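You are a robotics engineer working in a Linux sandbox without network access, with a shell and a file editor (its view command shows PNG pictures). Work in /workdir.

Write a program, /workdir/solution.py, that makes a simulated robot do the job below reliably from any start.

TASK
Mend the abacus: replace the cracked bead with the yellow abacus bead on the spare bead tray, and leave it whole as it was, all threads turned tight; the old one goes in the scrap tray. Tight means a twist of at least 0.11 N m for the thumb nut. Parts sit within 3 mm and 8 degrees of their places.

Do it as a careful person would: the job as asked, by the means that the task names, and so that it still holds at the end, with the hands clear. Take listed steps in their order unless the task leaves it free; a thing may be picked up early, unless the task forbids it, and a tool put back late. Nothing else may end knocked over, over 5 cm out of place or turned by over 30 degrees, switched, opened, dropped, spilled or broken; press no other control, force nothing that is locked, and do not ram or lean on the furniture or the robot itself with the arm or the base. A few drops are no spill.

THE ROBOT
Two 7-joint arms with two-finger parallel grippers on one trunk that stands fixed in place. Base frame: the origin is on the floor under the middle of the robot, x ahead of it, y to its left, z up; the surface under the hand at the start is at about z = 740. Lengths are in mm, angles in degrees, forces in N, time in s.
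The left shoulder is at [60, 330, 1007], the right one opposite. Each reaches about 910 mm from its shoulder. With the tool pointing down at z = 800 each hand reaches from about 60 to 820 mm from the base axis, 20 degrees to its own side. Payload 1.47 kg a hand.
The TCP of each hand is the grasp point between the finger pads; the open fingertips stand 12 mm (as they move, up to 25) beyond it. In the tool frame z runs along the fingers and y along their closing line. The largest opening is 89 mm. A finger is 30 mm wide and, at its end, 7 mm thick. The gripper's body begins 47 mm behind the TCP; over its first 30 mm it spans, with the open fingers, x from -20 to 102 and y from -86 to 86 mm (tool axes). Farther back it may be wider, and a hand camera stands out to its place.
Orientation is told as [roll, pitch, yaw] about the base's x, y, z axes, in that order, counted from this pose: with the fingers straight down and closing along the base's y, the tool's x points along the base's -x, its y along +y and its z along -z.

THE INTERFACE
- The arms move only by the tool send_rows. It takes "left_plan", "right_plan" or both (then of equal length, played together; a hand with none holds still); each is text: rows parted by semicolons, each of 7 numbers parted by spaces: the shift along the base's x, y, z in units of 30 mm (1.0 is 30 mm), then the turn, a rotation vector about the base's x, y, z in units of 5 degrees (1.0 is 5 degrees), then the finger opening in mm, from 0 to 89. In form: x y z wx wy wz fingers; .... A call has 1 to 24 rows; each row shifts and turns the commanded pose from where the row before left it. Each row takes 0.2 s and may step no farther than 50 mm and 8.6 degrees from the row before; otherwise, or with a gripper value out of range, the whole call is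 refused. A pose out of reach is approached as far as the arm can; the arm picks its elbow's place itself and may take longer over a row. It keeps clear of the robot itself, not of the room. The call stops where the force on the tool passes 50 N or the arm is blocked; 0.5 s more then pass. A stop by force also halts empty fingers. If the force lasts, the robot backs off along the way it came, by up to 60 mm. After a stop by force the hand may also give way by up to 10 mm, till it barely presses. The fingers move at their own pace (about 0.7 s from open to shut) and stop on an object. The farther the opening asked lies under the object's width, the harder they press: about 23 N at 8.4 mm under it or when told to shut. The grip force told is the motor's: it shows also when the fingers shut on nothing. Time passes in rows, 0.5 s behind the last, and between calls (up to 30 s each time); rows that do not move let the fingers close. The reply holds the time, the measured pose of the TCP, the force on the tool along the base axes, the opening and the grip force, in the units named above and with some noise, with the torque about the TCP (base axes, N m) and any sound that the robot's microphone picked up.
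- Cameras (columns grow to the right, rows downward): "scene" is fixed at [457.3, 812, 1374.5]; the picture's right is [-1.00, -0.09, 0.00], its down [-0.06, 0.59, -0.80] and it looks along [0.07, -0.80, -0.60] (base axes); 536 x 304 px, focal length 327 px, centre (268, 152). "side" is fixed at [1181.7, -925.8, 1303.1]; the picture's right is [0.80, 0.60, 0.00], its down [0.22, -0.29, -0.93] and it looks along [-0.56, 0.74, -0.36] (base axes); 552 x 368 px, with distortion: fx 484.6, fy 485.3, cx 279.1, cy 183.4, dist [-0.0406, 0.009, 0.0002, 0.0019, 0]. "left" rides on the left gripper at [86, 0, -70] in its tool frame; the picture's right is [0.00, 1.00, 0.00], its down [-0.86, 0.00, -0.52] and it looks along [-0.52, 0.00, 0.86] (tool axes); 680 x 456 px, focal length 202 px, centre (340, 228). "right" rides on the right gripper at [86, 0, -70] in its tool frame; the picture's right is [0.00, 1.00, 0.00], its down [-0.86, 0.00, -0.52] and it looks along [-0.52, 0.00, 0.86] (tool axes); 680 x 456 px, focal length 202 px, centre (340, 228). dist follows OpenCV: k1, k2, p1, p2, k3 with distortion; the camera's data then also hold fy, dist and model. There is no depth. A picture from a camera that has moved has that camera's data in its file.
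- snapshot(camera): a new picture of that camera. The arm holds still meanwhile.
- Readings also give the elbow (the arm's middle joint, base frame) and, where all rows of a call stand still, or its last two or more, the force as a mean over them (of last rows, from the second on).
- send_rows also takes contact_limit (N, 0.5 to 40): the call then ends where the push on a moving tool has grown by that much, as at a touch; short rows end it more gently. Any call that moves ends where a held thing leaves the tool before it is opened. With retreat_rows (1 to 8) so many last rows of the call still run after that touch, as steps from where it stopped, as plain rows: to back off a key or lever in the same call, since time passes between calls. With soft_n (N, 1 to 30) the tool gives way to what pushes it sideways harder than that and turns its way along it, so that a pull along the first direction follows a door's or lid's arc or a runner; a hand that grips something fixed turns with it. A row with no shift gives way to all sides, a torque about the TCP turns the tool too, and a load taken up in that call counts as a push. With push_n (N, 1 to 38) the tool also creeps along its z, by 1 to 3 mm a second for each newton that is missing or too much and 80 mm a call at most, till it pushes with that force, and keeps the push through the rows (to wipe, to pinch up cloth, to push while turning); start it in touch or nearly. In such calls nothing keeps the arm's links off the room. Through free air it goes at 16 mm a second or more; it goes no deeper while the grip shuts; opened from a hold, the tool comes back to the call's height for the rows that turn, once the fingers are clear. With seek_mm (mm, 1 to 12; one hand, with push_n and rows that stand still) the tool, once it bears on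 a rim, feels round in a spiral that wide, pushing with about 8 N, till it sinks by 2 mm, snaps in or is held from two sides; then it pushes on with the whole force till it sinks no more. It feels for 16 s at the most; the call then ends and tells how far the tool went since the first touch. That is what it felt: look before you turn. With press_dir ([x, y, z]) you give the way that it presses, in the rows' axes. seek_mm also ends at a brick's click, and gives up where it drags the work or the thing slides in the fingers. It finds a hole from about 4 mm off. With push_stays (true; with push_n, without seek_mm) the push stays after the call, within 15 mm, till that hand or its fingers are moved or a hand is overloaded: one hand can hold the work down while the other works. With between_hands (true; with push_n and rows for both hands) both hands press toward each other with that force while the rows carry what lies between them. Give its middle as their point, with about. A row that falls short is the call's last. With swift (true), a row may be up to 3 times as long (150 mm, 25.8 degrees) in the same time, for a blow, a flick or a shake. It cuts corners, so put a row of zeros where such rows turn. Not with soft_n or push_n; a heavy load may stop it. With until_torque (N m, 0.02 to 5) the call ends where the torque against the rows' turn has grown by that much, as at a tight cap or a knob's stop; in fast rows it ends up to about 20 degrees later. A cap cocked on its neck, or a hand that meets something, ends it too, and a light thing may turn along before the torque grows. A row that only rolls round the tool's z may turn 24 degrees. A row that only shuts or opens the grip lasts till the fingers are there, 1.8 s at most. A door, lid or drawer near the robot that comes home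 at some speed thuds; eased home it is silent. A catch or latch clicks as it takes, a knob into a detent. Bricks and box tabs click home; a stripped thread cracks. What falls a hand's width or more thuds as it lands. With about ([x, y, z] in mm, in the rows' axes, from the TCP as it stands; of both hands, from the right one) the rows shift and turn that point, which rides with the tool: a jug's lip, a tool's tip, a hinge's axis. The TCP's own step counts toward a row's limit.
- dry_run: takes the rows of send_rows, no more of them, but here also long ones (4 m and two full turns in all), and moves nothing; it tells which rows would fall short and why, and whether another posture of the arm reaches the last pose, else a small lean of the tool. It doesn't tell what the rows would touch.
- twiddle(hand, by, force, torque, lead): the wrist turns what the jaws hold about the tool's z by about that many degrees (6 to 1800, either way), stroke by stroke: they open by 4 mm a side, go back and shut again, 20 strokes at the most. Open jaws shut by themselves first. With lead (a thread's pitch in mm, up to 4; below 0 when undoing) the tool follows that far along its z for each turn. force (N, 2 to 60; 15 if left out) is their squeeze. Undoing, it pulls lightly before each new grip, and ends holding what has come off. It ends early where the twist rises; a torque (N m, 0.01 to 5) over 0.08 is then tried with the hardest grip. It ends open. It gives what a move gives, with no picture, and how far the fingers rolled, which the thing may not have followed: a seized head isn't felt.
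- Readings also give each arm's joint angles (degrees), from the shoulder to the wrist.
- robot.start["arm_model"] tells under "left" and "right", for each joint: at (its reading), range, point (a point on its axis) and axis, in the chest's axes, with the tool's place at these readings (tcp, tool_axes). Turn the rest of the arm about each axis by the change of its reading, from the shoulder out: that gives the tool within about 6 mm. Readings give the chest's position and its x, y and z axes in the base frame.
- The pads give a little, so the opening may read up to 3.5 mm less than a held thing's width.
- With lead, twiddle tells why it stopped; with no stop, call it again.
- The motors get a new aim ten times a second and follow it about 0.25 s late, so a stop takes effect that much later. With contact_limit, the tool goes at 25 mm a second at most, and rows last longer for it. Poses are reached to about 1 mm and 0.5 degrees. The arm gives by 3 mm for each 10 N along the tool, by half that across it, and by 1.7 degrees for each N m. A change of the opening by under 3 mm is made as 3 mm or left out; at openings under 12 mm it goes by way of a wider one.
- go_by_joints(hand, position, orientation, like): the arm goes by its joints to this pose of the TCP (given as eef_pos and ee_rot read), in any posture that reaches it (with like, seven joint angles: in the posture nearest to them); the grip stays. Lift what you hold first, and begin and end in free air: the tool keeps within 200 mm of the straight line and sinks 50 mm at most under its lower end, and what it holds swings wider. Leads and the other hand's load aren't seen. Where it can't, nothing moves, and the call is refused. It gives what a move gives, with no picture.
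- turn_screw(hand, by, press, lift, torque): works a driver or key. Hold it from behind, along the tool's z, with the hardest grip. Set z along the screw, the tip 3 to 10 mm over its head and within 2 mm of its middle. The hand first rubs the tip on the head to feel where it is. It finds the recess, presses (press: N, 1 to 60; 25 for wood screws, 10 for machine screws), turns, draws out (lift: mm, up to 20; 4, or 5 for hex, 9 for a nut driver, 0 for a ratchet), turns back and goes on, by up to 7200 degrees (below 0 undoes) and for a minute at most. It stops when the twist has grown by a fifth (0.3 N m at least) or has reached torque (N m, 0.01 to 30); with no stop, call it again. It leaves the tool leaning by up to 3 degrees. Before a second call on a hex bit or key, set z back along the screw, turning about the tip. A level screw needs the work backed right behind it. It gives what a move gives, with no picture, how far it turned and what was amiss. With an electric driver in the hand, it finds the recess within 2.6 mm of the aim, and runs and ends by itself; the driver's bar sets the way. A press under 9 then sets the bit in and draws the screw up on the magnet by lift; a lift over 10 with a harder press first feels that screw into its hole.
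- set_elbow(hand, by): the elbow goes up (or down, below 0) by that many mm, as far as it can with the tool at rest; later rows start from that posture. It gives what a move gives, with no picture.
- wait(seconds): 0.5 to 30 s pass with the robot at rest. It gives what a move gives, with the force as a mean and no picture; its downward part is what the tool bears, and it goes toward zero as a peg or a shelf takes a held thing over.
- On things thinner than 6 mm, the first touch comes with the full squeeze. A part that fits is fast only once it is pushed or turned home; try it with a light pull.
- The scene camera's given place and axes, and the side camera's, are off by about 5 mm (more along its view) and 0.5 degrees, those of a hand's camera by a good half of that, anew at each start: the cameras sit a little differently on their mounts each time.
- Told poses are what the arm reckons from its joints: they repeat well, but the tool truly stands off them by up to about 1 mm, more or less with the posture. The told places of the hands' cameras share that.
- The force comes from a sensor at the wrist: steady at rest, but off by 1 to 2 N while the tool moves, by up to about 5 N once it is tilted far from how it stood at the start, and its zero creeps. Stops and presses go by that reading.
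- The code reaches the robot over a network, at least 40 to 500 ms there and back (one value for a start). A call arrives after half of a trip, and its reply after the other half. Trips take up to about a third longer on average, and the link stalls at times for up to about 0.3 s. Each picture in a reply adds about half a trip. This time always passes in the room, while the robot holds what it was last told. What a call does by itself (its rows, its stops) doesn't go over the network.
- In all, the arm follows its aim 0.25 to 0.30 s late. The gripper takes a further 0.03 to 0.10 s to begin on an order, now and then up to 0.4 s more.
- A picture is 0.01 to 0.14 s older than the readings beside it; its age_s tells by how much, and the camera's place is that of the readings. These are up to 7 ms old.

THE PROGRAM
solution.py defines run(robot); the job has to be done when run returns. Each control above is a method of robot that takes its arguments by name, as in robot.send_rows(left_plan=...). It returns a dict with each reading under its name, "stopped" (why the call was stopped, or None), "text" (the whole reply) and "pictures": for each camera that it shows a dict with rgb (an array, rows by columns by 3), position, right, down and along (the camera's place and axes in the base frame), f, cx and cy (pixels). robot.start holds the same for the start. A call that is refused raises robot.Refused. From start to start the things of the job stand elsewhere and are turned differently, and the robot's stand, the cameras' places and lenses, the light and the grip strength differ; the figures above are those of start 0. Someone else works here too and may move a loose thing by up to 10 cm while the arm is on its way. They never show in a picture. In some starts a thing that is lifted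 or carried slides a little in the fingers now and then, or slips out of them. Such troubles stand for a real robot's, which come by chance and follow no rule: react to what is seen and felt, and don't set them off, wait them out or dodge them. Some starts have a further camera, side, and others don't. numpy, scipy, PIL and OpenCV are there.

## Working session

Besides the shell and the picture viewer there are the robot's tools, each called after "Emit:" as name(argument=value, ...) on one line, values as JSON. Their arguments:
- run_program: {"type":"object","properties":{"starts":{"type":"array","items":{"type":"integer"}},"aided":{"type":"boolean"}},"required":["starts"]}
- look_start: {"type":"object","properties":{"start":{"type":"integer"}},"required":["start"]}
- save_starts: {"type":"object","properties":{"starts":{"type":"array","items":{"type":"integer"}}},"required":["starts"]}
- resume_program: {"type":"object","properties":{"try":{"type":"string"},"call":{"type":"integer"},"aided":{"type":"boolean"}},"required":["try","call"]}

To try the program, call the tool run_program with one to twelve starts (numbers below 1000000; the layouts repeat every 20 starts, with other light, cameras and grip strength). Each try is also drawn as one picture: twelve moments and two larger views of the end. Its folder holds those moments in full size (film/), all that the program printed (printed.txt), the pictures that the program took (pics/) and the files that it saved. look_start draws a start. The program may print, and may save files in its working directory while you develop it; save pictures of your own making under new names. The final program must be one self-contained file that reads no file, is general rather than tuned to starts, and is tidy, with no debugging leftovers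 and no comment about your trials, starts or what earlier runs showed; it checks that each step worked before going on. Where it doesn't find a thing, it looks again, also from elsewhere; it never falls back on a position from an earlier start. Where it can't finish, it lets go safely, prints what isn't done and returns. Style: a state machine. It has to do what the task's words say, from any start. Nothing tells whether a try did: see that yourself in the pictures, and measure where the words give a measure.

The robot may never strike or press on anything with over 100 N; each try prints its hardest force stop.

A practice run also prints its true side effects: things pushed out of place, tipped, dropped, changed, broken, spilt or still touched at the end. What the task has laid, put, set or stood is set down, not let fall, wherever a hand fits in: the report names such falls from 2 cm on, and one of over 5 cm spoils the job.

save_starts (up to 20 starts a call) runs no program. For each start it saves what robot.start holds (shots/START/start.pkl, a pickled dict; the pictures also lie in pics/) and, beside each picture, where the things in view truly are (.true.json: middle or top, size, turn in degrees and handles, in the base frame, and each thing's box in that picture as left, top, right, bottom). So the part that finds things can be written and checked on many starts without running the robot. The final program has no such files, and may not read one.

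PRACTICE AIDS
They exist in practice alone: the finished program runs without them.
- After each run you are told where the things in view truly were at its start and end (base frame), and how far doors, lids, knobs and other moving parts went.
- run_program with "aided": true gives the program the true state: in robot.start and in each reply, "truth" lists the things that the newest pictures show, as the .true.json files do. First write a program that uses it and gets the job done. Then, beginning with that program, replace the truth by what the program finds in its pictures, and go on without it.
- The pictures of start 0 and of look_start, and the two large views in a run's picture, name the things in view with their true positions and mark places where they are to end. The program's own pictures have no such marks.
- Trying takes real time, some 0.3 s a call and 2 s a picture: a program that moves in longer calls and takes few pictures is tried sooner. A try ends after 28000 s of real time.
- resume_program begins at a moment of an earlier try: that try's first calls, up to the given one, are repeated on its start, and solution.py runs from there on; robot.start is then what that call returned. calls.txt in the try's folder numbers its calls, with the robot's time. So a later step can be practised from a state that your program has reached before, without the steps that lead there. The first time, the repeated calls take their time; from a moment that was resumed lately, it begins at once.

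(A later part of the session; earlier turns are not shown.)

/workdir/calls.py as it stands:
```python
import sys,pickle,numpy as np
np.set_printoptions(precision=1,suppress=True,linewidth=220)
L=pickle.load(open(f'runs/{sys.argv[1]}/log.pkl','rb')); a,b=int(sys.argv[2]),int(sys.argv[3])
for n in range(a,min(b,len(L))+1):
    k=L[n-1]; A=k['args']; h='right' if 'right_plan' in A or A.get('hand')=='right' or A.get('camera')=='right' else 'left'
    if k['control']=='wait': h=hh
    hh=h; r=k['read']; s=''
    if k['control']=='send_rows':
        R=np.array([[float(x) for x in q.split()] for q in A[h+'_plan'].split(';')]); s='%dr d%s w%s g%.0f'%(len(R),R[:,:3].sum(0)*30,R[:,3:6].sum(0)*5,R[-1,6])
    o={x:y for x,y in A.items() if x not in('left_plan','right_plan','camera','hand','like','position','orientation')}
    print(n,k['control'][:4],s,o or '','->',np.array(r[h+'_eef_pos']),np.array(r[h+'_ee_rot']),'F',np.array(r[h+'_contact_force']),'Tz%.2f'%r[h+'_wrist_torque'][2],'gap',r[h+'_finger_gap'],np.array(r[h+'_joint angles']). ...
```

```bash
cd /workdir; cat src/e_arm.py src/c_find.py; cat x3.py
```

```text
# ---------------------------------------------------------------- the arms

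class Setback(Exception):
    """A step went wrong; it may be tried again."""


class Slipped(Setback):
    """The held part has left the fingers."""


SHOULDERS = {'left': np.array([60.0, 330.0, 1007.0]), 'right': np.array([60.0, -330.0, 1007.0])}
TRAVEL = TABLE + 245
REACH_MARGIN = 12.0
WRIST_RANGE = 150.0


def tool_axes(heading, tilt=0.0):
    """The hand's camera sits on the side of the heading; tilt leans the fingertips that way."""
    return turn([0, 0, heading]) @ turn([0, -tilt, 0]) @ np.diag([1.0, -1.0, -1.0])


def spare_reach(side, point, heading=0.0, tilt=0.0):
    """How much farther the arm could stretch with its TCP there."""
    axis = tool_axes(heading, tilt)[:, 2]
    wrist = np.asarray(point) - 247 * axis - SHOULDERS[side]
    along = wrist @ axis
    across = np.linalg.norm(wrist - along[..., None] * axis, axis=-1)
    return 649 - np.hypot(along, across - 76)


class Link:
    """The robot and its newest readings."""

    def __init__(self, robot):
        self.robot, self.readings = robot, dict(robot.start)

    def call(self, control, **arguments):
        try:
            reply = getattr(self.robot, control)(**arguments)
        except self.robot.Refused as refusal:
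            raise Setback(f'{control} was refused: {refusal}')
        self.readings.update(reply)
        return reply


class Arm:
    """One arm.  Rows are relative, so it keeps track of the pose that the robot was last told: its aim."""

    def __init__(self, link, side):
        self.link, self.side, self.outward = link, side, np.sign(SHOULDERS[side][1])
        self.grip, self.load_width, self.unloaded = 89.0, None, np.zeros(3)
        self.mount, self.calibrated, self.rounds = np.zeros(6), False, 0
        self.aim = self.pose

    def read(self, name):
        return np.array(self.link.readings[f'{self.side}_{name}'], float)

    @property
    def pose(self):
        axes = Rotation.from_euler('xyz', self.read('ee_rot'), degrees=True).as_matrix()
        return Pose(self.read('eef_pos'), axes @ np.diag([-1.0, 1.0, -1.0]))

    @property
    def gap(self):
        return float(self.read('finger_gap'))

    @property
    def heading(self):
        """Not wrapped: it tells how far the wrist is wound."""
        wound = self.facing(self.aim.p) + self.read('joint angles')[6] * self.outward
        return wound + wrap(bearing(self.aim.R[:, 1]) + 90 - wound)

    @property
    def tilt(self):
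        return np.degrees(np.arcsin(self.aim.R[2, 0]))

    @property
    def awkward(self):
        """Whether the elbow has swung far to one side, from where the arm may run into the end of a joint."""
        joints = self.read('joint angles')
        return abs(joints[2]) > (30 if joints[1] < 0 else 70 if abs(joints[6]) < 100 else 100)

    def facing(self, point):
        return bearing(np.asarray(point) - SHOULDERS[self.side])

    def unwound(self, heading, point):
        """That heading, as the wrist best takes it at that point."""
        return self.facing(point) + wrap(heading - self.facing(point))

    def reaches(self, point, heading=0.0, tilt=0.0):
        return spare_reach(self.side, point, heading, tilt) > REACH_MARGIN

    def within_reach(self, point, heading, tilt=0.0):
        """That point, or the nearest one towards the shoulder that the arm reaches."""
        point = np.array(point, float)
        for _ in range(4):
            point -= max(REACH_MARGIN - spare_reach(self.side, point, heading, tilt), 0) * towards(self.facing(point))
        return point

    def send(self, rows, **options):
        """Send rows of shift, turn and opening; tells why they were stopped, or None."""
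        plan = ';'.join(' '.join(f'{value:.5f}' for value in (*(shift / 30), *(rotvec / 5), grip))
                        for shift, rotvec, grip in rows)
        stopped = self.link.call('send_rows', **{f'{self.side}_plan': plan}, **options)['stopped']
        if self.load_width and self.gap < self.load_width - 5:
            self.aim, self.load_width = self.pose, None
            raise Slipped('the part slipped out of the fingers')
        return stopped

    def drive(self, point=None, heading=None, tilt=None, step=35.0, **options):
        """Send a move that is straight as far as the arm's reach allows; tells why it was stopped, or None."""
        start, angles = self.aim, np.array([self.heading, self.tilt])
        shift = np.zeros(3) if point is None else np.asarray(point, float) - start.p
        swing = np.array([0 if heading is None else heading - angles[0], 0 if tilt is None else tilt - angles[1]])
        count = int(np.ceil(max(1, np.linalg.norm(shift) / step, np.linalg.norm(swing) / 8)))
        poses = [start]
        for share in np.arange(1, count + 1) / count:
            place, lean = start.p + share * shift, angles + share * swing
            poses.append(Pose(self.within_reach(place, *lean) if share < 1 and place[2] > TRAVEL - 20 else place,
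                              tool_axes(*lean) if swing.any() else start.R))
        rows = [(b.p - a.p, Rotation.from_matrix(b.R @ a.R.T).as_rotvec(degrees=True), self.grip)
                for a, b in zip(poses, poses[1:])]
        for first in range(0, count, 24):
            stopped = self.send(rows[first:first + 24], **options)
            if stopped:
                self.aim = self.pose
                if "row's line" in stopped and shift.any() and not swing.any():
                    self.aim = start.shifted(shift * ((self.pose.p - start.p) @ shift) / (shift @ shift))
                return stopped
        self.aim = poses[-1]
        return None

    def move(self, point=None, heading=None, tilt=None, step=35.0):
        """A move through free air, which has to arrive."""
        stopped = self.drive(point, heading, tilt, step)
        miss = self.pose.p - self.aim.p
        twist = Rotation.from_matrix(self.pose.R @ self.aim.R.T).as_rotvec(degrees=True)
        if stopped or np.linalg.norm(miss) > 6 or np.linalg.norm(twist) > 3:
            self.aim = self.pose
            raise Setback(f'the {self.side} arm did not get there: {stopped or "out of reach"}')
        self.aim = Pose(self.aim.p + 0.3 * miss, turn(0.3 * twist) @ self.aim.R)

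    def feel(self, point, limit=3.0, step=4.5):
        """A slow move that ends at a touch; tells whether it touched."""
        touched = self.drive(point, step=step, contact_limit=limit) is not None
        if not touched and np.linalg.norm(self.pose.p - self.aim.p) > 6:
            self.aim = self.pose
            raise Setback(f'the {self.side} arm fell short')
        return touched

    def slide(self, point):
        """A slow move that goes on past a light rub; tells whether it arrived."""
        return any(not self.feel(point, limit) for limit in (3.0, 3.5, 4.0))

    def ease_down(self):
        """Press down and give way to the sides, so that a part caught on the tip of a rod centres itself."""
        self.send([(np.zeros(3), np.zeros(3), self.grip)] * 5, push_n=5, soft_n=1, press_dir=[0, 0, -1])
        self.aim = self.pose

    def roll(self, angle, rise=0.0, step=23.9, **options):
        """Turn the hand about the vertical, anticlockwise as seen from above; tells whether it was stopped."""
        count = int(np.ceil(abs(angle) / step))
        rows = [(rise / count * UP, angle / count * UP, self.grip)] * count
        if abs(rise) > 1:
            rows = [(rise * UP, 0 * UP, self.grip)] + [(0 * UP, *row[1:]) for row in rows]
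        stopped = self.send(rows, **options)
        self.aim = Pose(self.aim.p + rise * UP, turn(angle * UP) @ self.aim.R)
        if stopped or options:
            self.aim = self.pose
        return stopped is not None

    def fingers(self, opening):
        self.load_width = None
        if opening != self.grip:
            self.grip = float(opening)
            self.send([(np.zeros(3), np.zeros(3), self.grip)])

    def grasp(self, width):
        self.unloaded = self.read('contact_force')
        self.fingers(0)
        if not -3 < self.gap - width < 1.6:
            raise Setback(f'the fingers shut to {self.gap:.0f} mm instead of {width:.0f}')
        self.load_width = width

    def relax(self):
        """Yield to the sideways pull of a fixed thing in the fingers."""
        pull = at_height(self.read('contact_force') - self.unloaded, 0)
        if np.linalg.norm(pull) > 1.2:
            self.drive(self.aim.p + 0.3 * pull)

    def rise(self, height=TRAVEL):
        if self.aim.p[2] < height - 3:
            self.move(self.within_reach(at_height(self.aim.p, height), self.heading, self.tilt))

    def travel(self, point, heading, tilt=0.0):
        """Go to a point by way of a height that clears the abacus."""
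        if apart(point, self.aim.p) > 12 or abs(heading - self.heading) > 6 or abs(tilt - self.tilt) > 4:
            self.rise()
            if self.awkward:
                self.square_up(point)
            self.move(self.within_reach(at_height(point, max(TRAVEL, point[2])), heading, tilt), heading, tilt)
        if np.linalg.norm(self.aim.p - point) > 1 or abs(heading - self.heading) + abs(tilt - self.tilt) > 0.5:
            self.move(point, heading, tilt)

    def square_up(self, point):
        """Take the posture with the elbow above the line from the shoulder to the hand, if there is a way to it."""
        self.rise(1070)
        facing = self.facing(point)
        point = self.within_reach(at_height(point, 1070), facing) - 30 * towards(facing)
        for ahead in (0, -30, -60):
            with suppress(Setback):
                self.link.call('go_by_joints', hand=self.side, position=(point + ahead * towards(facing)).tolist(),
                               orientation=[0, 0, wrap(facing + 180)], like=[-facing * self.outward, 20, 0, 90, 0, 70, 0])
                self.aim = self.pose
                return

    def rest(self):
        """Get out of the other arm's way."""
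        point = np.array([390, 500 * self.outward, 1070])
        self.rise(1070)
        self.move(point, np.clip(self.heading, self.facing(point) - 140, self.facing(point) + 140), 0.0)

    def look(self):
        picture = self.link.call('snapshot', camera=self.side)['pictures'][self.side]
        return View(picture, self.mount, self.pose, self.gap)

    def look_from(self, point, heading, tilt):
        self.travel(self.within_reach(point, heading, tilt), heading, tilt)
        return self.look()

    def look_over(self, point, heading, tilt):
        """A look at a place on the table from above, with the fingers not in the way."""
        return self.look_from(at_height(point, TRAVEL) - (20 + 3 * tilt) * towards(heading), heading, tilt)

    def look_around(self):
        """Views that together show all of the table within this arm's reach, each round from other places."""
        ahead, aside = [(0, 0), (90, -70), (-20, 90)][self.rounds % 3]
        self.rounds += 1
        for x, y in ((450, -170), (410, 120), (430, 380), (410, 600)):
            point = np.array([x + ahead, (y + aside) * self.outward, 1060.0])
            yield self.look_from(point, 0.7 * self.facing(point), 25)


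# ---------------------------------------------------------------- finding things

class Grid:
    """Cells on the table, as a picture whose columns follow x and whose rows follow y."""

    def __init__(self, xs, ys, cell):
        self.origin, self.cell = np.array([xs[0], ys[0]], float), cell
        self.xy = np.stack(np.meshgrid(np.arange(*xs, cell), np.arange(*ys, cell)), axis=-1).astype(float)

    @staticmethod
    def around(point, reach, cell):
        return Grid((point[0] - reach, point[0] + reach), (point[1] - reach, point[1] + reach), cell)

    def points(self, z):
        return np.dstack([self.xy, np.full(self.xy.shape[:2], z)])

    def read(self, layer, points, outside=0.0):
        return sample(layer, (np.asarray(points)[..., :2] - self.origin) / self.cell, outside)

    def slid(self, layer, vector):
        """What the layer holds at that offset from each cell."""
        return self.read(layer, self.xy + vector[:2])

    def blurred(self, layer, width):
        return cv2.GaussianBlur(layer.astype(np.float32), (0, 0), width / self.cell)

    def ring(self, inner, outer):
        steps = np.arange(-int(outer / self.cell), int(outer / self.cell) + 1) * self.cell
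        radius = np.hypot(*np.meshgrid(steps, steps))
        return ((radius >= inner) & (radius <= outer)).astype(np.uint8)

    def ring_mean(self, layer, inner, outer):
        ring = self.ring(inner, outer).astype(np.float32)
        return cv2.filter2D(layer.astype(np.float32), -1, ring / ring.sum(), borderType=cv2.BORDER_CONSTANT)

    def paint(self, layer, points, value):
        """Fill the outline of these points."""
        cells = np.rint((points[:, :2] - self.origin) / self.cell).astype(np.int32)
        cv2.fillConvexPoly(layer, cv2.convexHull(cells), value)

    def peaks(self, score_at, yaws, least, spacing):
        """Up to four poses on the table at which the score peaks, the best first."""
        best, best_yaw = np.zeros(self.xy.shape[:2], np.float32), np.zeros(self.xy.shape[:2])
        for yaw in yaws:
            score = score_at(yaw)
            best_yaw[score > best] = yaw
            best = np.maximum(best, score)
        poses = []
        while len(poses) < 4 and best.max() > least:
            point = self.xy.reshape(-1, 2)[best.argmax()]
            poses.append(Pose.upright(at_height(point, TABLE), best_yaw.flat[best.argmax()]))
            best[np.linalg.norm(self.xy - point, axis=-1) < spacing] = 0
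        return poses


def search_abacus(views):
    """Rough poses of the abacus, from its three coloured stacks of beads."""
    grid = Grid((150, 950), (-550, 550), 5.0)
    stacks = []
    for colour, levels in (('blue', (35, 60, 85)), ('yellow', (35, 50, 70)), ('green', (35, 60, 85))):
        stacks.append([grid.blurred(np.mean([sample(view.colour(colour), view.project(grid.points(TABLE + z)))
                                             for z in levels], axis=0), 7.5) for view in views])

    def score_at(yaw):
        step = towards(yaw + 90) * ROD_PITCH
        return sum(np.cbrt(np.maximum(grid.slid(blue, step) - blue / 2, 0) * yellow
                           * np.maximum(grid.slid(green, -step) - green / 2, 0))
                   for blue, yellow, green in zip(*stacks))

    return grid.peaks(score_at, np.arange(-180, 180, 5.0), 0.12, 60)


def search_round(view, grid, covers, colour, radius, level):
    """Rough places of a round thing of that colour, which is widest at that level."""
    points = grid.points(level)
    pixels, shown = view.project(points), view.shows(points, covers)
    layer, red = (sample(view.colour(name), pixels) * shown for name in (colour, 'red'))
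    score = grid.ring_mean(layer - 3 * red * (colour != 'red'), 0, radius) - 2 * grid.ring_mean(layer, 1.5 * radius, 2 * radius)
    return grid.peaks(lambda yaw: score, [0.0], 0.45, 1.6 * radius)


def search_bar(view, grid, covers, colour):
    """Rough poses of a bar of that colour, from its five dark holes, which also match a hole or two further on."""
    points = grid.points(TABLE + BAR_HEIGHT)
    pixels, shown = view.project(points), view.shows(points, covers)
    light = sample(view.rgb, pixels).mean(axis=-1)
    holes = grid.blurred(ramp(light / (cv2.erode(light, grid.ring(9, 11)) + 1), 0.97, 0.85) * shown, 1.2)
    face = grid.ring_mean(sample(view.colour(colour), pixels) * shown, 0, 8)

    def score_at(yaw):
        along = towards(yaw + 90)
        return np.mean([grid.slid(holes, y * along) for y in (-POST_Y, -ROD_PITCH, 0, ROD_PITCH, POST_Y)], axis=0) \
            * np.mean([grid.slid(face - holes, y * along) for y in (-72, -25, 25, 72)], axis=0)

    return [pose.nudged([0, slip, 0, 0, 0, 0]) for pose in grid.peaks(score_at, np.arange(-90, 90, 2.5), 0.3, 70)[:2]
            for slip in (0, -47, 47, -94, 94)]


def search_scrap_tray(view, covers):
    """The middle of the grey tray that stands free on the table, or None.  Its walls are darker than its floor."""
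    grid = Grid.around(view.camera.p, 1.1 * (view.camera.p[2] - TABLE), 3.0)
    points = grid.points(TABLE + 15)
    pixels, shown = view.project(points), view.shows(points, covers)
    grey, wood = (sample(view.colour(colour), pixels) * shown for colour in ('grey', 'wood'))
    light, wood_around = sample(view.rgb, pixels)[..., 1], grid.ring_mean(wood, 80, 100)
    floor, walls = (grid.ring_mean(light, *radii) * wood_around / (grid.ring_mean(light * wood, 80, 100) + 1)
                    for radii in ((0, 35), (45, 57)))
    free = wood_around > 0.8 * grid.ring_mean(shown, 80, 100)
    likely = (grid.ring_mean(shown, 0, 80) > 0.97) & (grid.ring_mean(grey, 0, 45) > 0.55) \
        & (floor > 0.68) & (floor < 1.15) & (walls < 0.88)
    peaks = grid.peaks(lambda yaw: grid.blurred(shown - wood, 32) * free * (walls > 0.45), [0.0], 0.65, 100)
    return next((pose.p for pose in peaks if grid.read(likely.astype(np.float32), pose.p) > 0.5), None)


class TableMap:
    """How high things stand on the table, as far as the hands' cameras tell."""
    LOW, TALL, ABACUS = 30, 75, 198

    def __init__(self):
        self.grid = Grid((150, 1050), (-750, 1000), 4.0)
        self.height = np.full(self.grid.xy.shape[:2], self.TALL, np.uint8)
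        self.votes_for_table = np.zeros(self.height.shape)

    def update(self, view, abacus, covers, parts):
        """Enter what a view shows; the abacus and the known parts are left out."""
        points = self.grid.points(TABLE)
        near = np.linalg.norm(self.grid.xy - view.camera.p[:2], axis=-1) < 1.2 * (view.camera.p[2] - TABLE)
        shown, open_air = np.zeros_like(near), np.zeros_like(near)
        shown[near] = view.shows(points[near], covers)
        shown = cv2.erode(shown.astype(np.uint8), np.ones((5, 5))) > 0
        open_air[shown] = view.shows(points[shown], parts)
        pixels = view.project(points)
        light = self.grid.blurred(np.log(sample(view.rgb, pixels) + 6), 2.5)
        edge = np.hypot(*(cv2.Sobel(light, -1, *order) for order in ((1, 0), (0, 1)))).max(axis=-1) > 0.8
        foreign = sample(view.colour('wood'), pixels) < 0.5
        tall = cv2.morphologyEx((foreign & (sample(view.colour('pale'), pixels) < 0.5)).astype(np.uint8),
                                cv2.MORPH_OPEN, np.ones((3, 3))) > 0
        busy = (edge | foreign) & ~(cv2.dilate((shown & ~open_air).astype(np.uint8), np.ones((5, 5))) > 0)
        _, labels, sizes, _ = cv2.connectedComponentsWithStats(busy.astype(np.uint8))
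        busy &= sizes[labels, cv2.CC_STAT_AREA] > 25
        self.height[shown] = (busy * np.where(tall, self.TALL, self.LOW))[shown]
        self.votes_for_table[shown] += np.where(busy, -2, 1)[shown]
        self.grid.paint(self.height, abacus(box_corners((-56, 56), (-126, 126), (0,))), 0)

    def table_top(self):
        """The outline of the wide stretches of bare wood."""
        bare = cv2.morphologyEx((self.votes_for_table > 0).astype(np.uint8), cv2.MORPH_OPEN, np.ones((13, 13)))
        _, labels, sizes, _ = cv2.connectedComponentsWithStats(bare)
        wide = (bare > 0) & (sizes[labels, cv2.CC_STAT_AREA] > 1500)
        top = np.zeros_like(self.height)
        if wide.any():
            self.grid.paint(top, self.grid.xy[wide], 1)
        return top

    def room(self, abacus, outlines, tray=None):
        """The free space between the things seen, the abacus and the outlines; a tray at that point is left out."""
        grid, top = self.grid, self.table_top()
        height = self.height * cv2.erode(top, np.ones((5, 5)))
        if tray is not None:
            height[(np.linalg.norm(grid.xy - tray[:2], axis=-1) < 95) & (height == self.LOW)] = 0
        for outline in outlines:
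            grid.paint(height, outline, self.LOW)
        if abacus is not None:
            grid.paint(height, abacus(box_corners((-46, 46), (-118, 118), (0,))), self.ABACUS)
        distance = lambda free: cv2.distanceTransform(free.astype(np.uint8), cv2.DIST_L2, 5).clip(0, 99) * grid.cell
        return Room(grid, distance(top), {level: distance(height < level) - distance(height >= level)
                                          for level in (self.LOW, self.TALL, self.ABACUS)})


class Room:
    """Distances to the table's edge, and to the things that reach each level; within a thing they are negative."""

    def __init__(self, grid, to_edge, to_things):
        self.grid, self.to_edge, self.to_things = grid, to_edge, to_things

    def clearances(self, points, places):
        """For each level and place, how far these points, set down there, stay from the things of that level."""
        return np.array([self.grid.read(distance, places[:, None] + points[points[:, 2] < level + 6], 99.0).min(axis=1)
                         for level, distance in self.to_things.items()])

    def clearance(self, points, places):
        return self.clearances(points, places).min(axis=0)

    def inland(self, points, places):
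        """For each place, how far these points stay from the table's edge."""
        return self.grid.read(self.to_edge, places[:, None] + points).min(axis=1)
_plan = Job.plan; _n = [0]; _rs = np.random.RandomState(int(_tm.time() * 1000) % 100000)
def _topple(self):
    bench, arm, nut = self.bench, self.arm, self.bench.nut
    if nut.place is Place.ABACUS or self.abacus_lost: return _plan(self)
    self.part = nut
    if nut.place is Place.UNKNOWN: return State.LOCATE
    if nut.place is Place.TABLE: return State.PICK_UP
    if nut.lean: note('LEAN', nut.lean); return State.STAND_UP
    print('upright in hand', _n[0], dict((s.name, c) for (s, p), c in self.visits.items() if s.name in ('PICK_UP', 'STAND_UP')))
    _n[0] += 1; self.visits.clear(); nut.spot = None
    if _n[0] > 4 or len(LOG) > 420: self.park(); return State.DONE
    room = bench.room(nut); t = copy(nut); t.tilt = 60.0; spot = free_spot(bench, [arm], t, room)
    for _ in range(200):
        t.tilt = _rs.choice([-35.0, 50.0]); hd = arm.facing(spot.p) + _rs.uniform(-100, 100)
        if spot_clearance(t, room, spot.p[None], hd)[0] > 8 and spare_reach(arm.side, spot.p + 60 * UP, hd, t.tilt) > 30: break
    arm.travel(spot.p + (50 if t.tilt < 0 else 40) * UP, hd, t.tilt); arm.fingers(44); self.link.call('wait', seconds=1); note('DROP', t.tilt, hd - arm.facing(spot.p))
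    raise Slipped('practice drop')
Job.plan = _topple
_wrap(Bench, 'stances', lambda b, a, r: '%s %s' % (a[2].p, {l: round(max(o[0] for o in r if o[1] == l), 2) for l in a[3]}))
_wrap(Arm, 'travel', lambda m, a, r: len(a) > 2 and a[2] == 60 and 'joints %s' % m.read('joint angles'))
```

```bash
cd /workdir; cat src/a_geom.py src/b_view.py src/z_dev.py
```

```text
"""Mend the abacus: take it apart, swap the cracked bead for the spare one, and put it together again.

Lengths are in mm, angles in degrees, forces in N.  The abacus has its own frame: the origin lies on the
table under the middle rod, y runs along the row of rods towards the blue beads, z points up.
"""
from collections import Counter
from contextlib import suppress
from copy import copy
from enum import Enum
from functools import cached_property
from operator import itemgetter

import cv2
import numpy as np
from scipy.spatial import ConvexHull
from scipy.spatial.transform import Rotation

TABLE = 740.0
UP = np.array([0.0, 0.0, 1.0])


# ---------------------------------------------------------------- geometry

def wrap(angle, period=360.0):
    return (angle + period / 2) % period - period / 2


def turn(rotvec):
    return Rotation.from_rotvec(rotvec, degrees=True).as_matrix()


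def towards(angle):
    return np.array([np.cos(np.radians(angle)), np.sin(np.radians(angle)), 0.0])


def bearing(vector):
    return np.degrees(np.arctan2(vector[1], vector[0]))


def at_height(point, z):
    return np.array([point[0], point[1], z], float)


def apart(a, b):
    """Distance as seen from above."""
    return float(np.hypot(a[0] - b[0], a[1] - b[1]))


class Pose:
    """A rigid placement: origin p and axes R."""

    def __init__(self, p, R=np.eye(3)):
        self.p, self.R = np.array(p, float), R

    @staticmethod
    def upright(p, yaw=0.0):
        return Pose(p, turn([0, 0, yaw]))

    def __call__(self, points):
        return np.asarray(points, float) @ self.R.T + self.p

    def __mul__(self, other):
        return Pose(self(other.p), self.R @ other.R)

    def inverse(self):
        return Pose(-self.p @ self.R, self.R.T)

    def nudged(self, step):
        """Shifted along and turned about its own axes."""
        return self * Pose(step[:3], turn(step[3:]))

    def shifted(self, vector):
        return Pose(self.p + vector, self.R)

    @property
    def yaw(self):
        return bearing(self.R[:, 0])

    @property
    def lean(self):
        return np.degrees(np.arccos(np.clip(self.R[2, 2], -1, 1)))


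# ---------------------------------------------------------------- shapes

class Solid:
    """A convex piece of a model.  Its outline is looked for by its colour, its lines by any contrast."""

    def __init__(self, corners, colour=None, lines=(), coarse=None):
        self.corners, self.colour, self.lines = np.array(corners, float), colour, list(lines)
        hull = ConvexHull(self.corners if coarse is None else coarse)
        self.planes = np.unique(hull.equations.round(5), axis=0)

    def moved(self, pose):
        solid, normals = copy(self), self.planes[:, :3] @ pose.R.T
        solid.corners, solid.lines = pose(self.corners), [pose(line) for line in self.lines]
        solid.planes = np.column_stack([normals, self.planes[:, 3] - normals @ pose.p])
        return solid


def circle(radius, y, z, count=36):
    angle = np.arange(count) * 2 * np.pi / count
    return np.column_stack([radius * np.cos(angle), y + radius * np.sin(angle), np.full(count, z)])


def box_corners(xs, ys, zs):
    return np.array([(x, y, z) for x in xs for y in ys for z in zs], float)


def lathe(profile, y=0.0, z=0.0, colour='any'):
    """A round solid from (radius, height) pairs."""
    fine, coarse = (np.vstack([circle(r, y, z + h, count) for r, h in profile]) for count in (36, 12))
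    return Solid(fine, colour, coarse=coarse)


def block(width, length, foot, top, holes=()):
    """A box with round holes (y, radius) in its top."""
    corners = box_corners((-width / 2, width / 2), (-length / 2, length / 2), (foot, top))
    lines = [corners[[i, i | bit]] for i in range(8) for bit in (1, 2, 4) if not i & bit]
    lines += [circle(radius, y, top, 24)[np.arange(25) % 24] for y, radius in holes]
    return Solid(corners, lines=lines)


ROD_PITCH, POST_Y = 50.0, 94.0
BEAD_HEIGHT, BAR_HEIGHT, NUT_HEIGHT = 18.0, 12.0, 25.0
BASE_TOP, BEAM_SEAT, RAIL_SEAT, ROD_TIP, THREAD_TIP = 24.0, 114.0, 158.0, 169.0, 182.0
BEAD_PROFILE = [(8, 0), (17.9, 5.2), (17.9, 12.8), (8, 18)]


def bead_shape(colour, y=0.0, z=0.0):
    return [lathe(BEAD_PROFILE, y, z, colour)]


def bar_shape(rod_hole, post_hole):
    holes = [(y, rod_hole) for y in (-ROD_PITCH, 0, ROD_PITCH)] + [(y, post_hole) for y in (-POST_Y, POST_Y)]
    return [block(28, 220, 0, BAR_HEIGHT, holes)]


def nut_shape():
    return [lathe([(8.5, 0), (8.5, 13)]), lathe([(13.7, 13), (13.7, NUT_HEIGHT)])]


def toppled(shape, middle, lean):
    """The shape tipped towards +y; it rests on z = 0, with the point of its axis at height middle over the origin."""
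    pose = Pose(np.zeros(3), turn([-lean, 0, 0])) * Pose(-middle * UP)
    lowest = min(pose(solid.corners)[:, 2].min() for solid in shape)
    return [solid.moved(pose.shifted(-lowest * UP)) for solid in shape]


def frame_shape():
    """What is never taken off the abacus."""
    solids = [block(79.4, 219.4, 0, 22.4)]
    for y in (-POST_Y, POST_Y):
        solids.append(lathe([(8.7, BASE_TOP), (8.7, BEAM_SEAT)], y))
        solids.append(lathe([(5.4, BEAM_SEAT), (5.4, RAIL_SEAT)], y))
        solids.append(lathe([(3, RAIL_SEAT), (3, ROD_TIP - 3), (1.6, ROD_TIP - 1)], y))
    for y, colour, count, tip in ((ROD_PITCH, 'blue', 4, ROD_TIP), (0, 'yellow', 3, THREAD_TIP),
                                  (-ROD_PITCH, 'green', 4, ROD_TIP)):
        solids.append(lathe([(2.9, BASE_TOP), (2.9, tip - 2), (1.7, tip)], y))
        for level in range(count):
            solids += bead_shape(colour, y, BASE_TOP + level * BEAD_HEIGHT)
    return solids


def abacus_bounds():
    return [block(84, 224, 0, BASE_TOP + 2), block(40, 224, 0, ROD_TIP + 3), block(32, 32, 0, 198)]


def fingertip(gap):
    """How far the fingertips stand beyond the TCP."""
    return float(np.interp(gap, [0, 28, 36, 45, 50, 60, 89], [24.6, 25.2, 24.9, 23.9, 23.2, 21.4, 12.4]))


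def hand_shape(gap):
    """The fingers, their links and the palm, in the tool frame."""
    tip, half = fingertip(gap), gap / 2
    solids = [Solid(box_corners((-38, 40), (-65, 65), (-150, -50)))]
    for side in (-1, 1):
        solids.append(Solid(np.vstack([box_corners((-16, 16), (half, half + 9), (tip,)),
                                       box_corners((-16, 16), (half, half + 14), (tip - 45,))]) * [1, side, 1]))
        solids.append(Solid(np.vstack([box_corners((-16, 16), (half + 2, half + 22), (tip - 40,)),
                                       box_corners((-16, 16), (half, half + 42), (-55,))]) * [1, side, 1]))
    return solids


def hand_points(gap):
    """Points on those sides of the hand and wrist that may meet things on the table, in the tool frame."""
    tip, half = fingertip(gap), gap / 2
    rings = [((-15, 0, 15), half + 9, tip), ((-15, 15), half + 14, tip - 20), ((-16, 16), half + 22, -20),
             ((-16, 16), half + 42, -52), ((-38, 0, 38, 102), 30, -50), ((-38, 38), 65, -52), ((-38, 38), 65, -100),
             ((-48,), 30, -100), ((-50,), 35, -140), ((-55,), 35, -180)]
    rings += [((-60,), 35, z) for z in (-220, -260, -300)]
    return np.vstack([box_corners(xs, (-y, y), (z,)) for xs, y, z in rings])


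# ---------------------------------------------------------------- pictures

def ramp(value, low, high):
    return np.clip((value - low) / (high - low), 0, 1)


def sample(image, pixels, outside=0.0):
    flat = np.clip(pixels.reshape(-1, 2), -9, 9999).astype(np.float32)
    count = len(flat)
    flat = np.vstack([flat, np.zeros((-count % 512 or 512 * (not count), 2), np.float32)]).reshape(-1, 512, 2)
    values = cv2.remap(image, flat, None, cv2.INTER_LINEAR, borderMode=cv2.BORDER_CONSTANT, borderValue=outside)
    return values.reshape(-1, *image.shape[2:])[:count].reshape(pixels.shape[:-1] + image.shape[2:])


def hidden_by(planes, eye, points, margin):
    """Which points have this convex solid, grown by margin, between themselves and the eye."""
    start = planes[:, :3] @ eye + planes[:, 3] - np.reshape(margin, (-1, 1))
    slope = (points - eye) @ planes[:, :3].T
    slope[np.abs(slope) < 1e-9] = 1e-9
    cross = -start / slope
    enter = np.where(slope < 0, cross, 0).max(axis=1)
    leave = np.where(slope > 0, cross, 1).min(axis=1)
    return enter < np.minimum(leave, 1)


WOOD = np.array([190.0, 160.0, 117.0], np.float32)


def balanced(rgb):
    """Scaled so that the table has the same colour in every picture."""
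    pixels = rgb[::3, ::3]
    r, g, b = cv2.split(pixels + 1)
    wood = (g > 70) & (r > 1.02 * g) & (r < 1.4 * g) & (g > 1.12 * b) & (g < 1.8 * b)
    return rgb * WOOD / np.median(pixels[wood], axis=0) if wood.mean() > 0.08 else rgb


class View:
    """A picture and its camera.  That of a hand also knows the tool, and how the camera sits on its mount."""

    def __init__(self, picture, mount=np.zeros(6), tool=None, gap=89.0):
        self.rgb = cv2.GaussianBlur(np.asarray(picture['rgb'], np.float32), (0, 0), 0.6)
        if tool is not None:
            self.rgb = balanced(self.rgb)
        self.told = Pose(picture['position'], np.column_stack([picture[k] for k in ('right', 'down', 'along')]))
        self.focal = np.array([picture['f'], picture.get('fy', picture['f'])], float)
        self.centre = np.array([picture['cx'], picture['cy']], float) - 0.5
        self.dist = picture.get('dist')
        self.mount, self.tool, self.gap = mount, tool, gap
        self.colours = {}

    @property
    def camera(self):
        return self.told.nudged(self.mount)

    @cached_property
    def hand(self):
        return hand_shape(self.gap) if self.tool is not None else []

    def project(self, points, camera=None):
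        """Pixels of points; what lies behind the camera lands outside the picture."""
        local = (camera or self.camera).inverse()(points)
        plane = local[..., :2] / np.maximum(local[..., 2:], 1.0)
        seen = (local[..., 2:] > 5) & (np.abs(plane).max(axis=-1, keepdims=True) < 2.5)
        if self.dist is not None:
            k1, k2, p1, p2 = self.dist[:4]
            x, y = plane[..., 0], plane[..., 1]
            r2 = x * x + y * y
            radial = 1 + k1 * r2 + k2 * r2 * r2
            plane = np.stack([x * radial + 2 * p1 * x * y + p2 * (r2 + 2 * x * x),
                              y * radial + p1 * (r2 + 2 * y * y) + 2 * p2 * x * y], axis=-1)
        return np.where(seen, self.centre + self.focal * plane, -999.0)

    def inside(self, pixels, border=1):
        height, width = self.rgb.shape[:2]
        return (pixels.min(axis=-1) > border) & (pixels[..., 0] < width - 1 - border) \
            & (pixels[..., 1] < height - 1 - border)

    def shows(self, points, covers=()):
        """Which points are in the picture, and behind neither the hand nor the covers."""
        shown = self.inside(self.project(points), 3)
        for solids, placement in list(covers) + ([(self.hand, self.tool)] if self.hand else []):
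            local, margin = placement.inverse(), 7.0 if solids is self.hand else 4.0
            for solid in solids:
                shown[shown] = ~hidden_by(solid.planes, local(self.camera.p), local(points[shown]), margin)
        return shown

    def colour(self, name):
        """How much each pixel looks like that colour, from 0 to 1."""
        if name not in self.colours:
            r, g, b = cv2.split(self.rgb + 4)
            top, low = np.maximum(np.maximum(r, g), b), np.minimum(np.minimum(r, g), b)
            self.colours[name] = {
                'red': lambda: ramp(r / np.maximum(g, b), 1.6, 2.2),
                'green': lambda: ramp(g / np.maximum(r, b), 1.08, 1.35),
                'blue': lambda: ramp(b / np.maximum(r, g), 1.1, 1.45),
                'yellow': lambda: ramp(g * g / (r * b), 1.4, 1.8) * ramp(g / r, 0.6, 0.7) * ramp(g / r, 1.1, 1.0),
                'black': lambda: ramp(top, 130, 70) * ramp(top / low, 1.9, 1.5),
                'pale': lambda: ramp(g / b, 1.25, 1.15) * ramp(top, 50, 80),
                'warm': lambda: ramp(g / b, 1.15, 1.25),
                'grey': lambda: ramp(top / low, 1.4, 1.25),
                'wood': lambda: ramp(np.abs(r / g - 1.16), 0.15, 0.09) * ramp(np.abs(g / b - 1.33), 0.29, 0.23)
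                * ramp(g, 50, 70),
            }[name]().astype(np.float32)
        return self.colours[name]


# ---------------------------------------------------------------- fitting models to edges

def along_line(points, pixels, spacing=3.0):
    """Evenly spaced points on a polyline, with its normals in the picture."""
    steps = np.diff(pixels, axis=0)
    lengths = np.linalg.norm(steps, axis=1) + 1e-9
    ends = np.cumsum(lengths)
    count = int(ends[-1] / spacing)
    marks = (np.arange(count) + 0.5) * ends[-1] / max(count, 1)
    i = np.searchsorted(ends, marks)
    share = 1 - (ends[i] - marks) / lengths[i]
    return points[i] + share[:, None] * (points[i + 1] - points[i]), steps[i, ::-1] * [1, -1] / lengths[i, None]


class Edges:
    """The visible edge points of a placed model, and the picture's edges that run beside them."""
    STEP = 0.5

    def __init__(self, view, shape, pose, span, covers=()):
        self.view = view
        self.points, self.normals, owners = self.outline(shape, pose)
        eye, world = view.camera.p, pose(self.points)
        self.pixels = view.project(world)
        keep = view.inside(self.pixels, 4)
        others = list(covers) + ([(view.hand, view.tool)] if view.hand else [])
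        for solids, placement in [(shape, pose)] + others:
            local = placement.inverse()
            for index, solid in enumerate(solids):
                margin = np.where(owners[keep] == index, -0.3, 0.6) if solids is shape else 1.5
                keep[keep] = ~hidden_by(solid.planes, local(eye), local(world[keep]), margin)
        self.points, self.normals, self.pixels = self.points[keep], self.normals[keep], self.pixels[keep]
        self.owners = owners[keep]
        self.offsets = np.arange(-span - 0.5, span + 0.6, self.STEP)
        self.contrast, self.strength = self.profiles(np.array([str(solid.colour) for solid in shape])[self.owners])

    def outline(self, shape, pose):
        found = [(np.zeros((0, 3)), np.zeros((0, 2)), np.zeros(0, int))]
        for index, solid in enumerate(shape):
            lines = solid.lines
            if solid.colour:
                pixels = self.view.project(pose(solid.corners))
                hull = cv2.convexHull(pixels.astype(np.float32), returnPoints=False).ravel()
                lines = [solid.corners[np.append(hull, hull[0])]] if pixels.min() > -900 else []
            for line in lines:
                if len(line) == 2:
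                    line = np.linspace(line[0], line[1], 12)
                pixels = self.view.project(pose(line))
                seen = pixels[:, 0] > -900
                if seen.sum() > 1:
                    points, normals = along_line(line[seen], pixels[seen])
                    found.append((points, normals, np.full(len(points), index)))
        return (np.concatenate(column) for column in zip(*found))

    def profiles(self, colours):
        """The contrast across each edge point, and how much it speaks for the model's edge (0 to 1)."""
        tangents = self.normals[:, ::-1] * [1, -1]
        across = lambda offsets: self.pixels[:, None] + offsets[:, None] * self.normals[:, None]
        slope = sum(sample(self.view.rgb, across(self.offsets + 0.5) + side * tangents[:, None])
                    - sample(self.view.rgb, across(self.offsets - 0.5) + side * tangents[:, None])
                    for side in (-1, 0, 1)) / 3
        contrast = np.linalg.norm(slope, axis=-1) * self.view.inside(across(self.offsets), 2)
        strength = contrast ** 2 / (contrast ** 2 + 8.0 ** 2)
        for name in set(colours) - {'any', 'None'}:
            mine, image = colours == name, self.view.colour(name)
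            drop = sample(image, across(self.offsets - 2)[mine]) - sample(image, across(self.offsets + 2)[mine])
            strength[mine] *= ramp(drop, 0.1, 0.4)
        return contrast, strength

    def moved(self, pose, camera=None):
        """How far the edge points lie off their first places, across the edges, with the model at pose."""
        return ((self.view.project(pose(self.points), camera) - self.pixels) * self.normals).sum(axis=1)

    @cached_property
    def peaks(self):
        """Offsets and strengths of the ridges of contrast."""
        left, mid, right = self.contrast[:, :-2], self.contrast[:, 1:-1], self.contrast[:, 2:]
        ridge = (mid >= left) & (mid > right)
        shift = 0.5 * (right - left) / np.where(ridge, 2 * mid - left - right, 1e9)
        sharp = mid / np.maximum(self.contrast.max(axis=1, keepdims=True), 1e-6)
        return self.offsets[1:-1] + self.STEP * shift, self.strength[:, 1:-1] * ridge * np.sqrt(sharp)

    def nearest(self, moved, width):
        """The likeliest picture edge for each point: how far off it lies, and its weight."""
        offsets, strength = self.peaks
        miss = offsets - moved[:, None]
        weight = strength / (1 + (miss / width) ** 2) ** 2
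        best = np.arange(len(moved)), weight.argmax(axis=1)
        return miss[best], weight[best]

    def agreement(self):
        """For each point, whether the picture has an edge there."""
        miss, weight = self.nearest(np.zeros(len(self.points)), 1.0)
        return (np.abs(miss) < 1.0) & (weight > 0.12)


def capture(views, shape, pose, reach, swing, covers=(), axes=(0, 1, 5)):
    """The best of all poses within reach (mm, along the first axes) and swing (degrees, about the last) of this one."""
    radius = max(np.abs(solid.corners[:, :2]).max() for solid in shape)
    steps = [np.linspace(-reach, reach, 21)] * (len(axes) - 1) + [np.linspace(-swing, swing, 13 if swing else 1)]
    grid = np.stack(np.meshgrid(*steps), -1).reshape(-1, len(axes))
    score = np.zeros(len(grid))
    for view in views:
        scale = view.focal[0] / max(np.linalg.norm(view.camera.p - pose.p) - 150, 90)
        edges = Edges(view, shape, pose, int(min(30, 3 + scale * (reach + radius * np.radians(swing)))), covers)
        rates = np.array([edges.moved(pose.nudged(np.eye(6)[axis])) for axis in axes])
        offsets, strength = edges.peaks
        if not len(offsets):
            continue
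        spread = max(1.5, scale * reach / 10) / Edges.STEP
        ridges = cv2.GaussianBlur(strength.astype(np.float32), (0, 0), spread, sigmaY=1e-3)
        bins = np.rint((grid @ rates - edges.offsets[1]) / Edges.STEP).astype(int)
        score += ridges[np.arange(len(ridges)), np.clip(bins, 0, ridges.shape[1] - 1)].sum(axis=1)
    return pose.nudged(grid[score.argmax()] @ np.eye(6)[list(axes)]) if score.any() else pose


def settle(edge_sets, place, doubt, start=None, widths=(2.0, 1.5, 1.0, 0.7, 0.5, 0.5)):
    """Robust least squares over the edge points.  place(values, view) gives the model's pose and the camera's;
    doubt is the spread that the values are expected to have round zero."""
    values = np.zeros(len(doubt)) if start is None else np.array(start, float)
    free = np.flatnonzero(doubt)
    for width in widths:
        normal, gradient = np.diag(4.0 / doubt[free] ** 2), -4.0 * values[free] / doubt[free] ** 2
        for edges in edge_sets:
            moved = edges.moved(*place(values, edges.view))
            rates = np.array([edges.moved(*place(values + 0.01 * np.eye(len(values))[axis], edges.view)) - moved
                              for axis in free]) / 0.01
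            miss, weight = edges.nearest(moved, width)
            normal += (rates * weight) @ rates.T
            gradient += (rates * weight) @ miss
        values[free] += np.linalg.solve(normal, gradient)
    return values


def fit(views, shape, pose, doubt, covers=()):
    """Refine a pose that is nearly right.  Also tells what share of the model's edges the pictures show."""
    values, doubt = np.zeros(6), np.array(doubt, float)
    for span in (5, 3):
        edge_sets = [Edges(view, shape, pose.nudged(values), span, covers) for view in views]
        values = settle(edge_sets, lambda step, view: (pose.nudged(step), None), doubt, values)
    pose = pose.nudged(values)
    return pose, support(views, shape, pose, covers)


def support(views, shape, pose, covers=()):
    agree = np.concatenate([Edges(view, shape, pose, 2, covers).agreement() for view in views])
    return agree.sum() / max(len(agree), 8)


def calibrate(views, shape, pose):
    """Find how a hand's camera sits on its mount, from several views of one thing.  None if they disagree."""
    own = [fit([view], shape, capture([view], shape, pose, 8, 3), (5, 5, 3, 1, 1, 3)) for view in views]
    edge_sets = [Edges(view, shape, found, 2) for view, (found, share) in zip(views, own) if share > 0.5]
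    if len(edge_sets) < 4:
        return None
    place = lambda values, view: (pose.nudged(values[:6]), view.told.nudged(values[6:]))
    doubt = np.array([20, 20, 1, 0, 0, 10, 4, 4, 4, 0.6, 0.6, 0.6])
    values = settle(edge_sets, place, doubt, widths=(20, 10, 5, 3, 2, 1, 0.7))
    for _ in range(2):
        for view in views:
            view.mount = values[6:]
        values = settle([Edges(view, shape, pose.nudged(values[:6]), 3) for view in views], place, doubt, values)
    pose = pose.nudged(values[:6])
    if min(support([view], shape, pose) for view in views) < 0.5:
        return None
    return values[6:], pose


# ---- development hooks
import pickle as _pk, time as _tm, traceback as _tb, builtins as _bi
LOG = []; TAG = ['']; NOTES = []; MOUNTS = {}; JOB = []; T0 = _tm.time()
_call = Link.call
def _logged(self, control, **arguments):
    t = _tm.time()
    if len(LOG) > 1300 or t - T0 > 6000: raise RuntimeError('dev budget')
    reply = _call(self, control, **arguments)
    pics = {c: {k: v for k, v in p.items() if k != 'rgb'} for c, p in reply.get('pictures', {}).items()}
    bench = None
    if control == 'snapshot' and JOB:
        b = JOB[0].bench; P = lambda p: None if p is None else (p.p.copy(), p.R.copy())
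        bench = dict(abacus=P(b.abacus), tray=b.scrap_tray, parts=[(p.place.name, P(p.pose), P(p.in_hand), p.seat.copy(), P(p.spot)) for p in b.parts])
    LOG.append(dict(control=control, args=arguments, reply={k: v for k, v in reply.items() if k != 'pictures' and not k.startswith(('left_', 'right_', 'chest'))}, pics=pics, tag=TAG[0], wall=_tm.time() - t, bench=bench,
                    read={k: v for k, v in self.readings.items() if k.startswith(('left_', 'right_', 'clock'))}, mounts=dict(MOUNTS)))
    if len(LOG) % 100 == 0: _save()
    return reply
Link.call = _logged
_look = Arm.look
def _looked(self):
    MOUNTS[self.side] = self.mount
    return _look(self)
Arm.look = _looked
def _save():
    _pk.dump(LOG, open('log.pkl', 'wb')); open('notes.txt', 'w').write('\n'.join(NOTES) + '\n')
def note(*a): NOTES.append('[%d %.0fs] ' % (len(LOG), LOG[-1]['read']['clock'] if LOG else 0) + ' '.join(map(str, a)))
def print(*a): note('PRINT', *a); _bi.print('[%d]' % len(LOG), TAG[0], *[str(x)[:160] for x in a])
np.set_printoptions(precision=1, suppress=True, linewidth=200)
def _wrap_state(name):
    f = getattr(Job, name)
    def g(self):
        TAG[0] = name + ':' + (self.part.name if self.part else ''); note('==', TAG[0], self.arm and self.arm.side, 'wall %.0f' % (_tm.time() - T0))
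        return f(self)
    setattr(Job, name, g)
for _s in State:
    if _s.name not in ('DONE', 'PLAN'): _wrap_state(_s.name.lower())
_fit = fit; LAST = [0]
def fit(*a, **k):
    r = _fit(*a, **k); LAST[0] = r[1]; return r
def _wrap(cls, name, show):
    f = getattr(cls, name)
    def g(self, *a, **k):
        r = f(self, *a, **k); t = show(self, a, r)
        if t is not None and t is not False and t is not np.False_: note('  ', name, t)
        return r
    setattr(cls, name, g)
_wrap(Bench, 'measure_abacus', lambda b, a, r: '%s %s %.1f s%.2f' % (r, b.abacus.p, b.abacus.yaw, LAST[0]) if b.abacus else r)
_wrap(Bench, 'measure_held', lambda b, a, r: b.held and '%s %s bite %.0f s%.2f' % (b.held.in_hand.p, Rotation.from_matrix(b.held.in_hand.R.T @ tool_axes(90, b.held.tilt).T).as_rotvec(degrees=True), b.held.bite, LAST[0]))
_wrap(Bench, 'refine', lambda b, a, r: r[1] > 0.4 + 0.45 * a[0].on_side * (a[3] == 6) and '%s %s %.1f s%.2f' % (a[0].name, r[0].p, r[0].yaw, r[1]))
_wrap(Bench, 'sight_scrap_tray', lambda b, a, r: b.scrap_tray if r else r)
_wrap(Bench, 'height_over_seat', lambda b, a, r: (a[0].name, r))
_wrap(Job, 'calibrate_camera', lambda j, a, r: (j.arm.side, j.arm.mount.round(2).tolist(), j.bench.abacus.p))
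_wrap(Job, 'lower_onto', lambda j, a, r: 'off %s F%s' % (j.arm.pose.p[2] - a[1], j.arm.read('contact_force')))
_wrap(Arm, 'feel', lambda m, a, r: '%s to %s at %s F%s' % (r, np.asarray(a[0]), m.pose.p, m.read('contact_force')))
_wrap(Arm, 'ease_down', lambda m, a, r: 'EASE at %s rot %s F%s' % (m.pose.p, m.read('ee_rot'), m.read('contact_force')))
_wrap(Arm, 'square_up', lambda m, a, r: 'SQUARE %s' % m.read('joint angles'))
_wrap(Job, 'nut_lifts', lambda j, a, r: 'LIFTS %s undone %.0f' % (r, j.undone))
_wrap(Arm, 'roll', lambda m, a, r: '%.0f %s at %s hd %.0f F%s Tz %.2f' % (a[0], r, m.pose.p, m.heading, m.read('contact_force'), m.read('wrist_torque')[2]))
def run(robot):
    JOB.append(Job(robot))
    try: JOB[0].run()
    except Exception: _bi.print(_tb.format_exc()[-900:])
    _bi.print('calls', len(LOG), 'clock', LOG[-1]['read']['clock'], 'wall %.0f' % (_tm.time() - T0)); _save()
```

```bash
cd /workdir; cat ed.py; python3 calls.py 023_start13 0 2 >/dev/null; grep -n "travel\|PRINT\|DROP\|LEAN" runs/023_start7/notes.txt | cut -c1-200 | head -50; grep -n "travel\|PRINT\|DROP\|LEAN" runs/023_start13/notes.txt | cut -c1-200 | head -20
```

```text
def sub(f,*pairs):
    s=open('/workdir/src/'+f).read()
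    for a,b in zip(pairs[::2],pairs[1::2]):
        assert s.count(a)==1,(s.count(a),a)
        s=s.replace(a,b)
    open('/workdir/src/'+f,'w').write(s)
def between(f,a,b,new):
    s=open('/workdir/src/'+f).read(); i=s.index(a); j=s.index(b,i+1) if b else len(s)
    open('/workdir/src/'+f,'w').write(s[:i]+new+s[j:])
47:[76 135s] PRINT upright in hand 0 {}
48:[81 145s] DROP 50.0 52.40101218437289
49:[81 145s] PRINT plan: practice drop
68:[93 165s] PRINT pick_up: the thumb nut lies otherwise than it seemed
82:[109 187s] LEAN 180
84:[112 195s]    travel joints [ 82.9  47.7 -26.9  95.4 -88.7  26.7 134.8]
111:[134 224s] LEAN 68
113:[137 230s]    travel joints [  80.8   46.   -26.6   95.7 -118.5   17.9  152.7]
137:[159 258s] PRINT upright in hand 1 {'PICK_UP': 4, 'STAND_UP': 2}
138:[164 268s] DROP 50.0 48.99954498355342
139:[164 268s] PRINT plan: practice drop
157:[176 289s] PRINT pick_up: the thumb nut lies otherwise than it seemed
171:[192 311s] LEAN 180
173:[195 318s]    travel joints [ 87.8  49.8 -33.7  95.7 -84.6  22.7 134.6]
200:[217 346s] LEAN 68
202:[220 352s]    travel joints [  33.3   21.7   -8.   132.7  130.3   41.9 -155.2]
224:[241 377s] PRINT pick_up: the left arm did not get there: out of reach
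226:[243 384s] PRINT recover: the left arm fell short
250:[283 441s] LEAN 68
252:[286 450s]    travel joints [-68.4 -60.  125.2 138.   21.1 -29.9  51. ]
271:[310 482s] PRINT upright in hand 2 {'PICK_UP': 6, 'STAND_UP': 3}
272:[315 492s] DROP 50.0 -31.89916439065317
273:[315 492s] PRINT plan: practice drop
282:[324 511s] PRINT pick_up: the thumb nut is no longer there
294:[330 520s] PRINT pick_up: the thumb nut is no longer there
318:[351 548s] LEAN 68
320:[354 555s]    travel joints [   7.5   32.6   45.8  131.9 -130.9   56.8  141.6]
341:[378 585s] LEAN 68
343:[381 591s]    travel joints [  48.4   23.9    3.7  129.6 -127.2   42.   154.5]
361:[403 618s] PRINT upright in hand 3 {'PICK_UP': 5, 'STAND_UP': 2}
362:[408 628s] DROP 50.0 -29.654791424571584
363:[408 628s] PRINT plan: practice drop
376:[420 650s] PRINT pick_up: the thumb nut lies otherwise than it seemed
390:[436 672s] LEAN 180
392:[439 678s]    travel joints [  57.    23.9   -5.2  129.2 -126.9   39.4  156.8]
413:[461 705s] LEAN 68
415:[464 711s]    travel joints [  74.1   26.3  -23.2  127.6 -126.9   33.1  162.5]
434:[488 742s] PRINT upright in hand 4 {'PICK_UP': 4, 'STAND_UP': 2}
51:[98 178s] PRINT upright in hand 0 {}
52:[103 189s] DROP 50.0 -1.995397382746475
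53:[103 189s] PRINT plan: practice drop
79:[127 229s] PRINT pick_up: the thumb nut lies otherwise than it seemed
93:[143 250s] LEAN 180
95:[146 257s] PRINT stand_up: the right arm did not get there: stopped in row 6 (right hand): the arm was blocked (hand on something outside); the commanded pose is now the measured one
98:[149 265s] LEAN 180
100:[150 268s] PRINT stand_up: the right arm did not get there: stopped in row 6 (right hand): the arm was blocked (hand on something outside); the commanded pose is now the measured one
103:[153 276s] LEAN 180
105:[154 278s] PRINT stand_up: the right arm did not get there: stopped in row 6 (right hand): the arm was blocked (hand on something outside); the commanded pose is now the measured one
108:[157 286s] LEAN 180
110:[158 289s] PRINT stand_up: the right arm did not get there: stopped in row 6 (right hand): the arm was blocked (hand on something outside); the commanded pose is now the measured one
113:[161 297s] LEAN 180
115:[162 299s] PRINT stand_up: the right arm did not get there: stopped in row 6 (right hand): the arm was blocked (hand on something outside); the commanded pose is now the measured one
118:[165 308s] LEAN 180
120:[166 309s] PRINT stand_up: the right arm did not get there: stopped in row 6 (right hand): the arm was blocked (hand on something outside); the commanded pose is now the measured one
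123:[169 318s] LEAN 180
125:[170 320s]    travel joints [ 49.1  72.3 -28.1  55.  -55.6  19.3  98.5]
137:[178 332s] PRINT pick_up: neither arm reaches there
140:[178 332s] PRINT pick_up: neither arm reaches there
```

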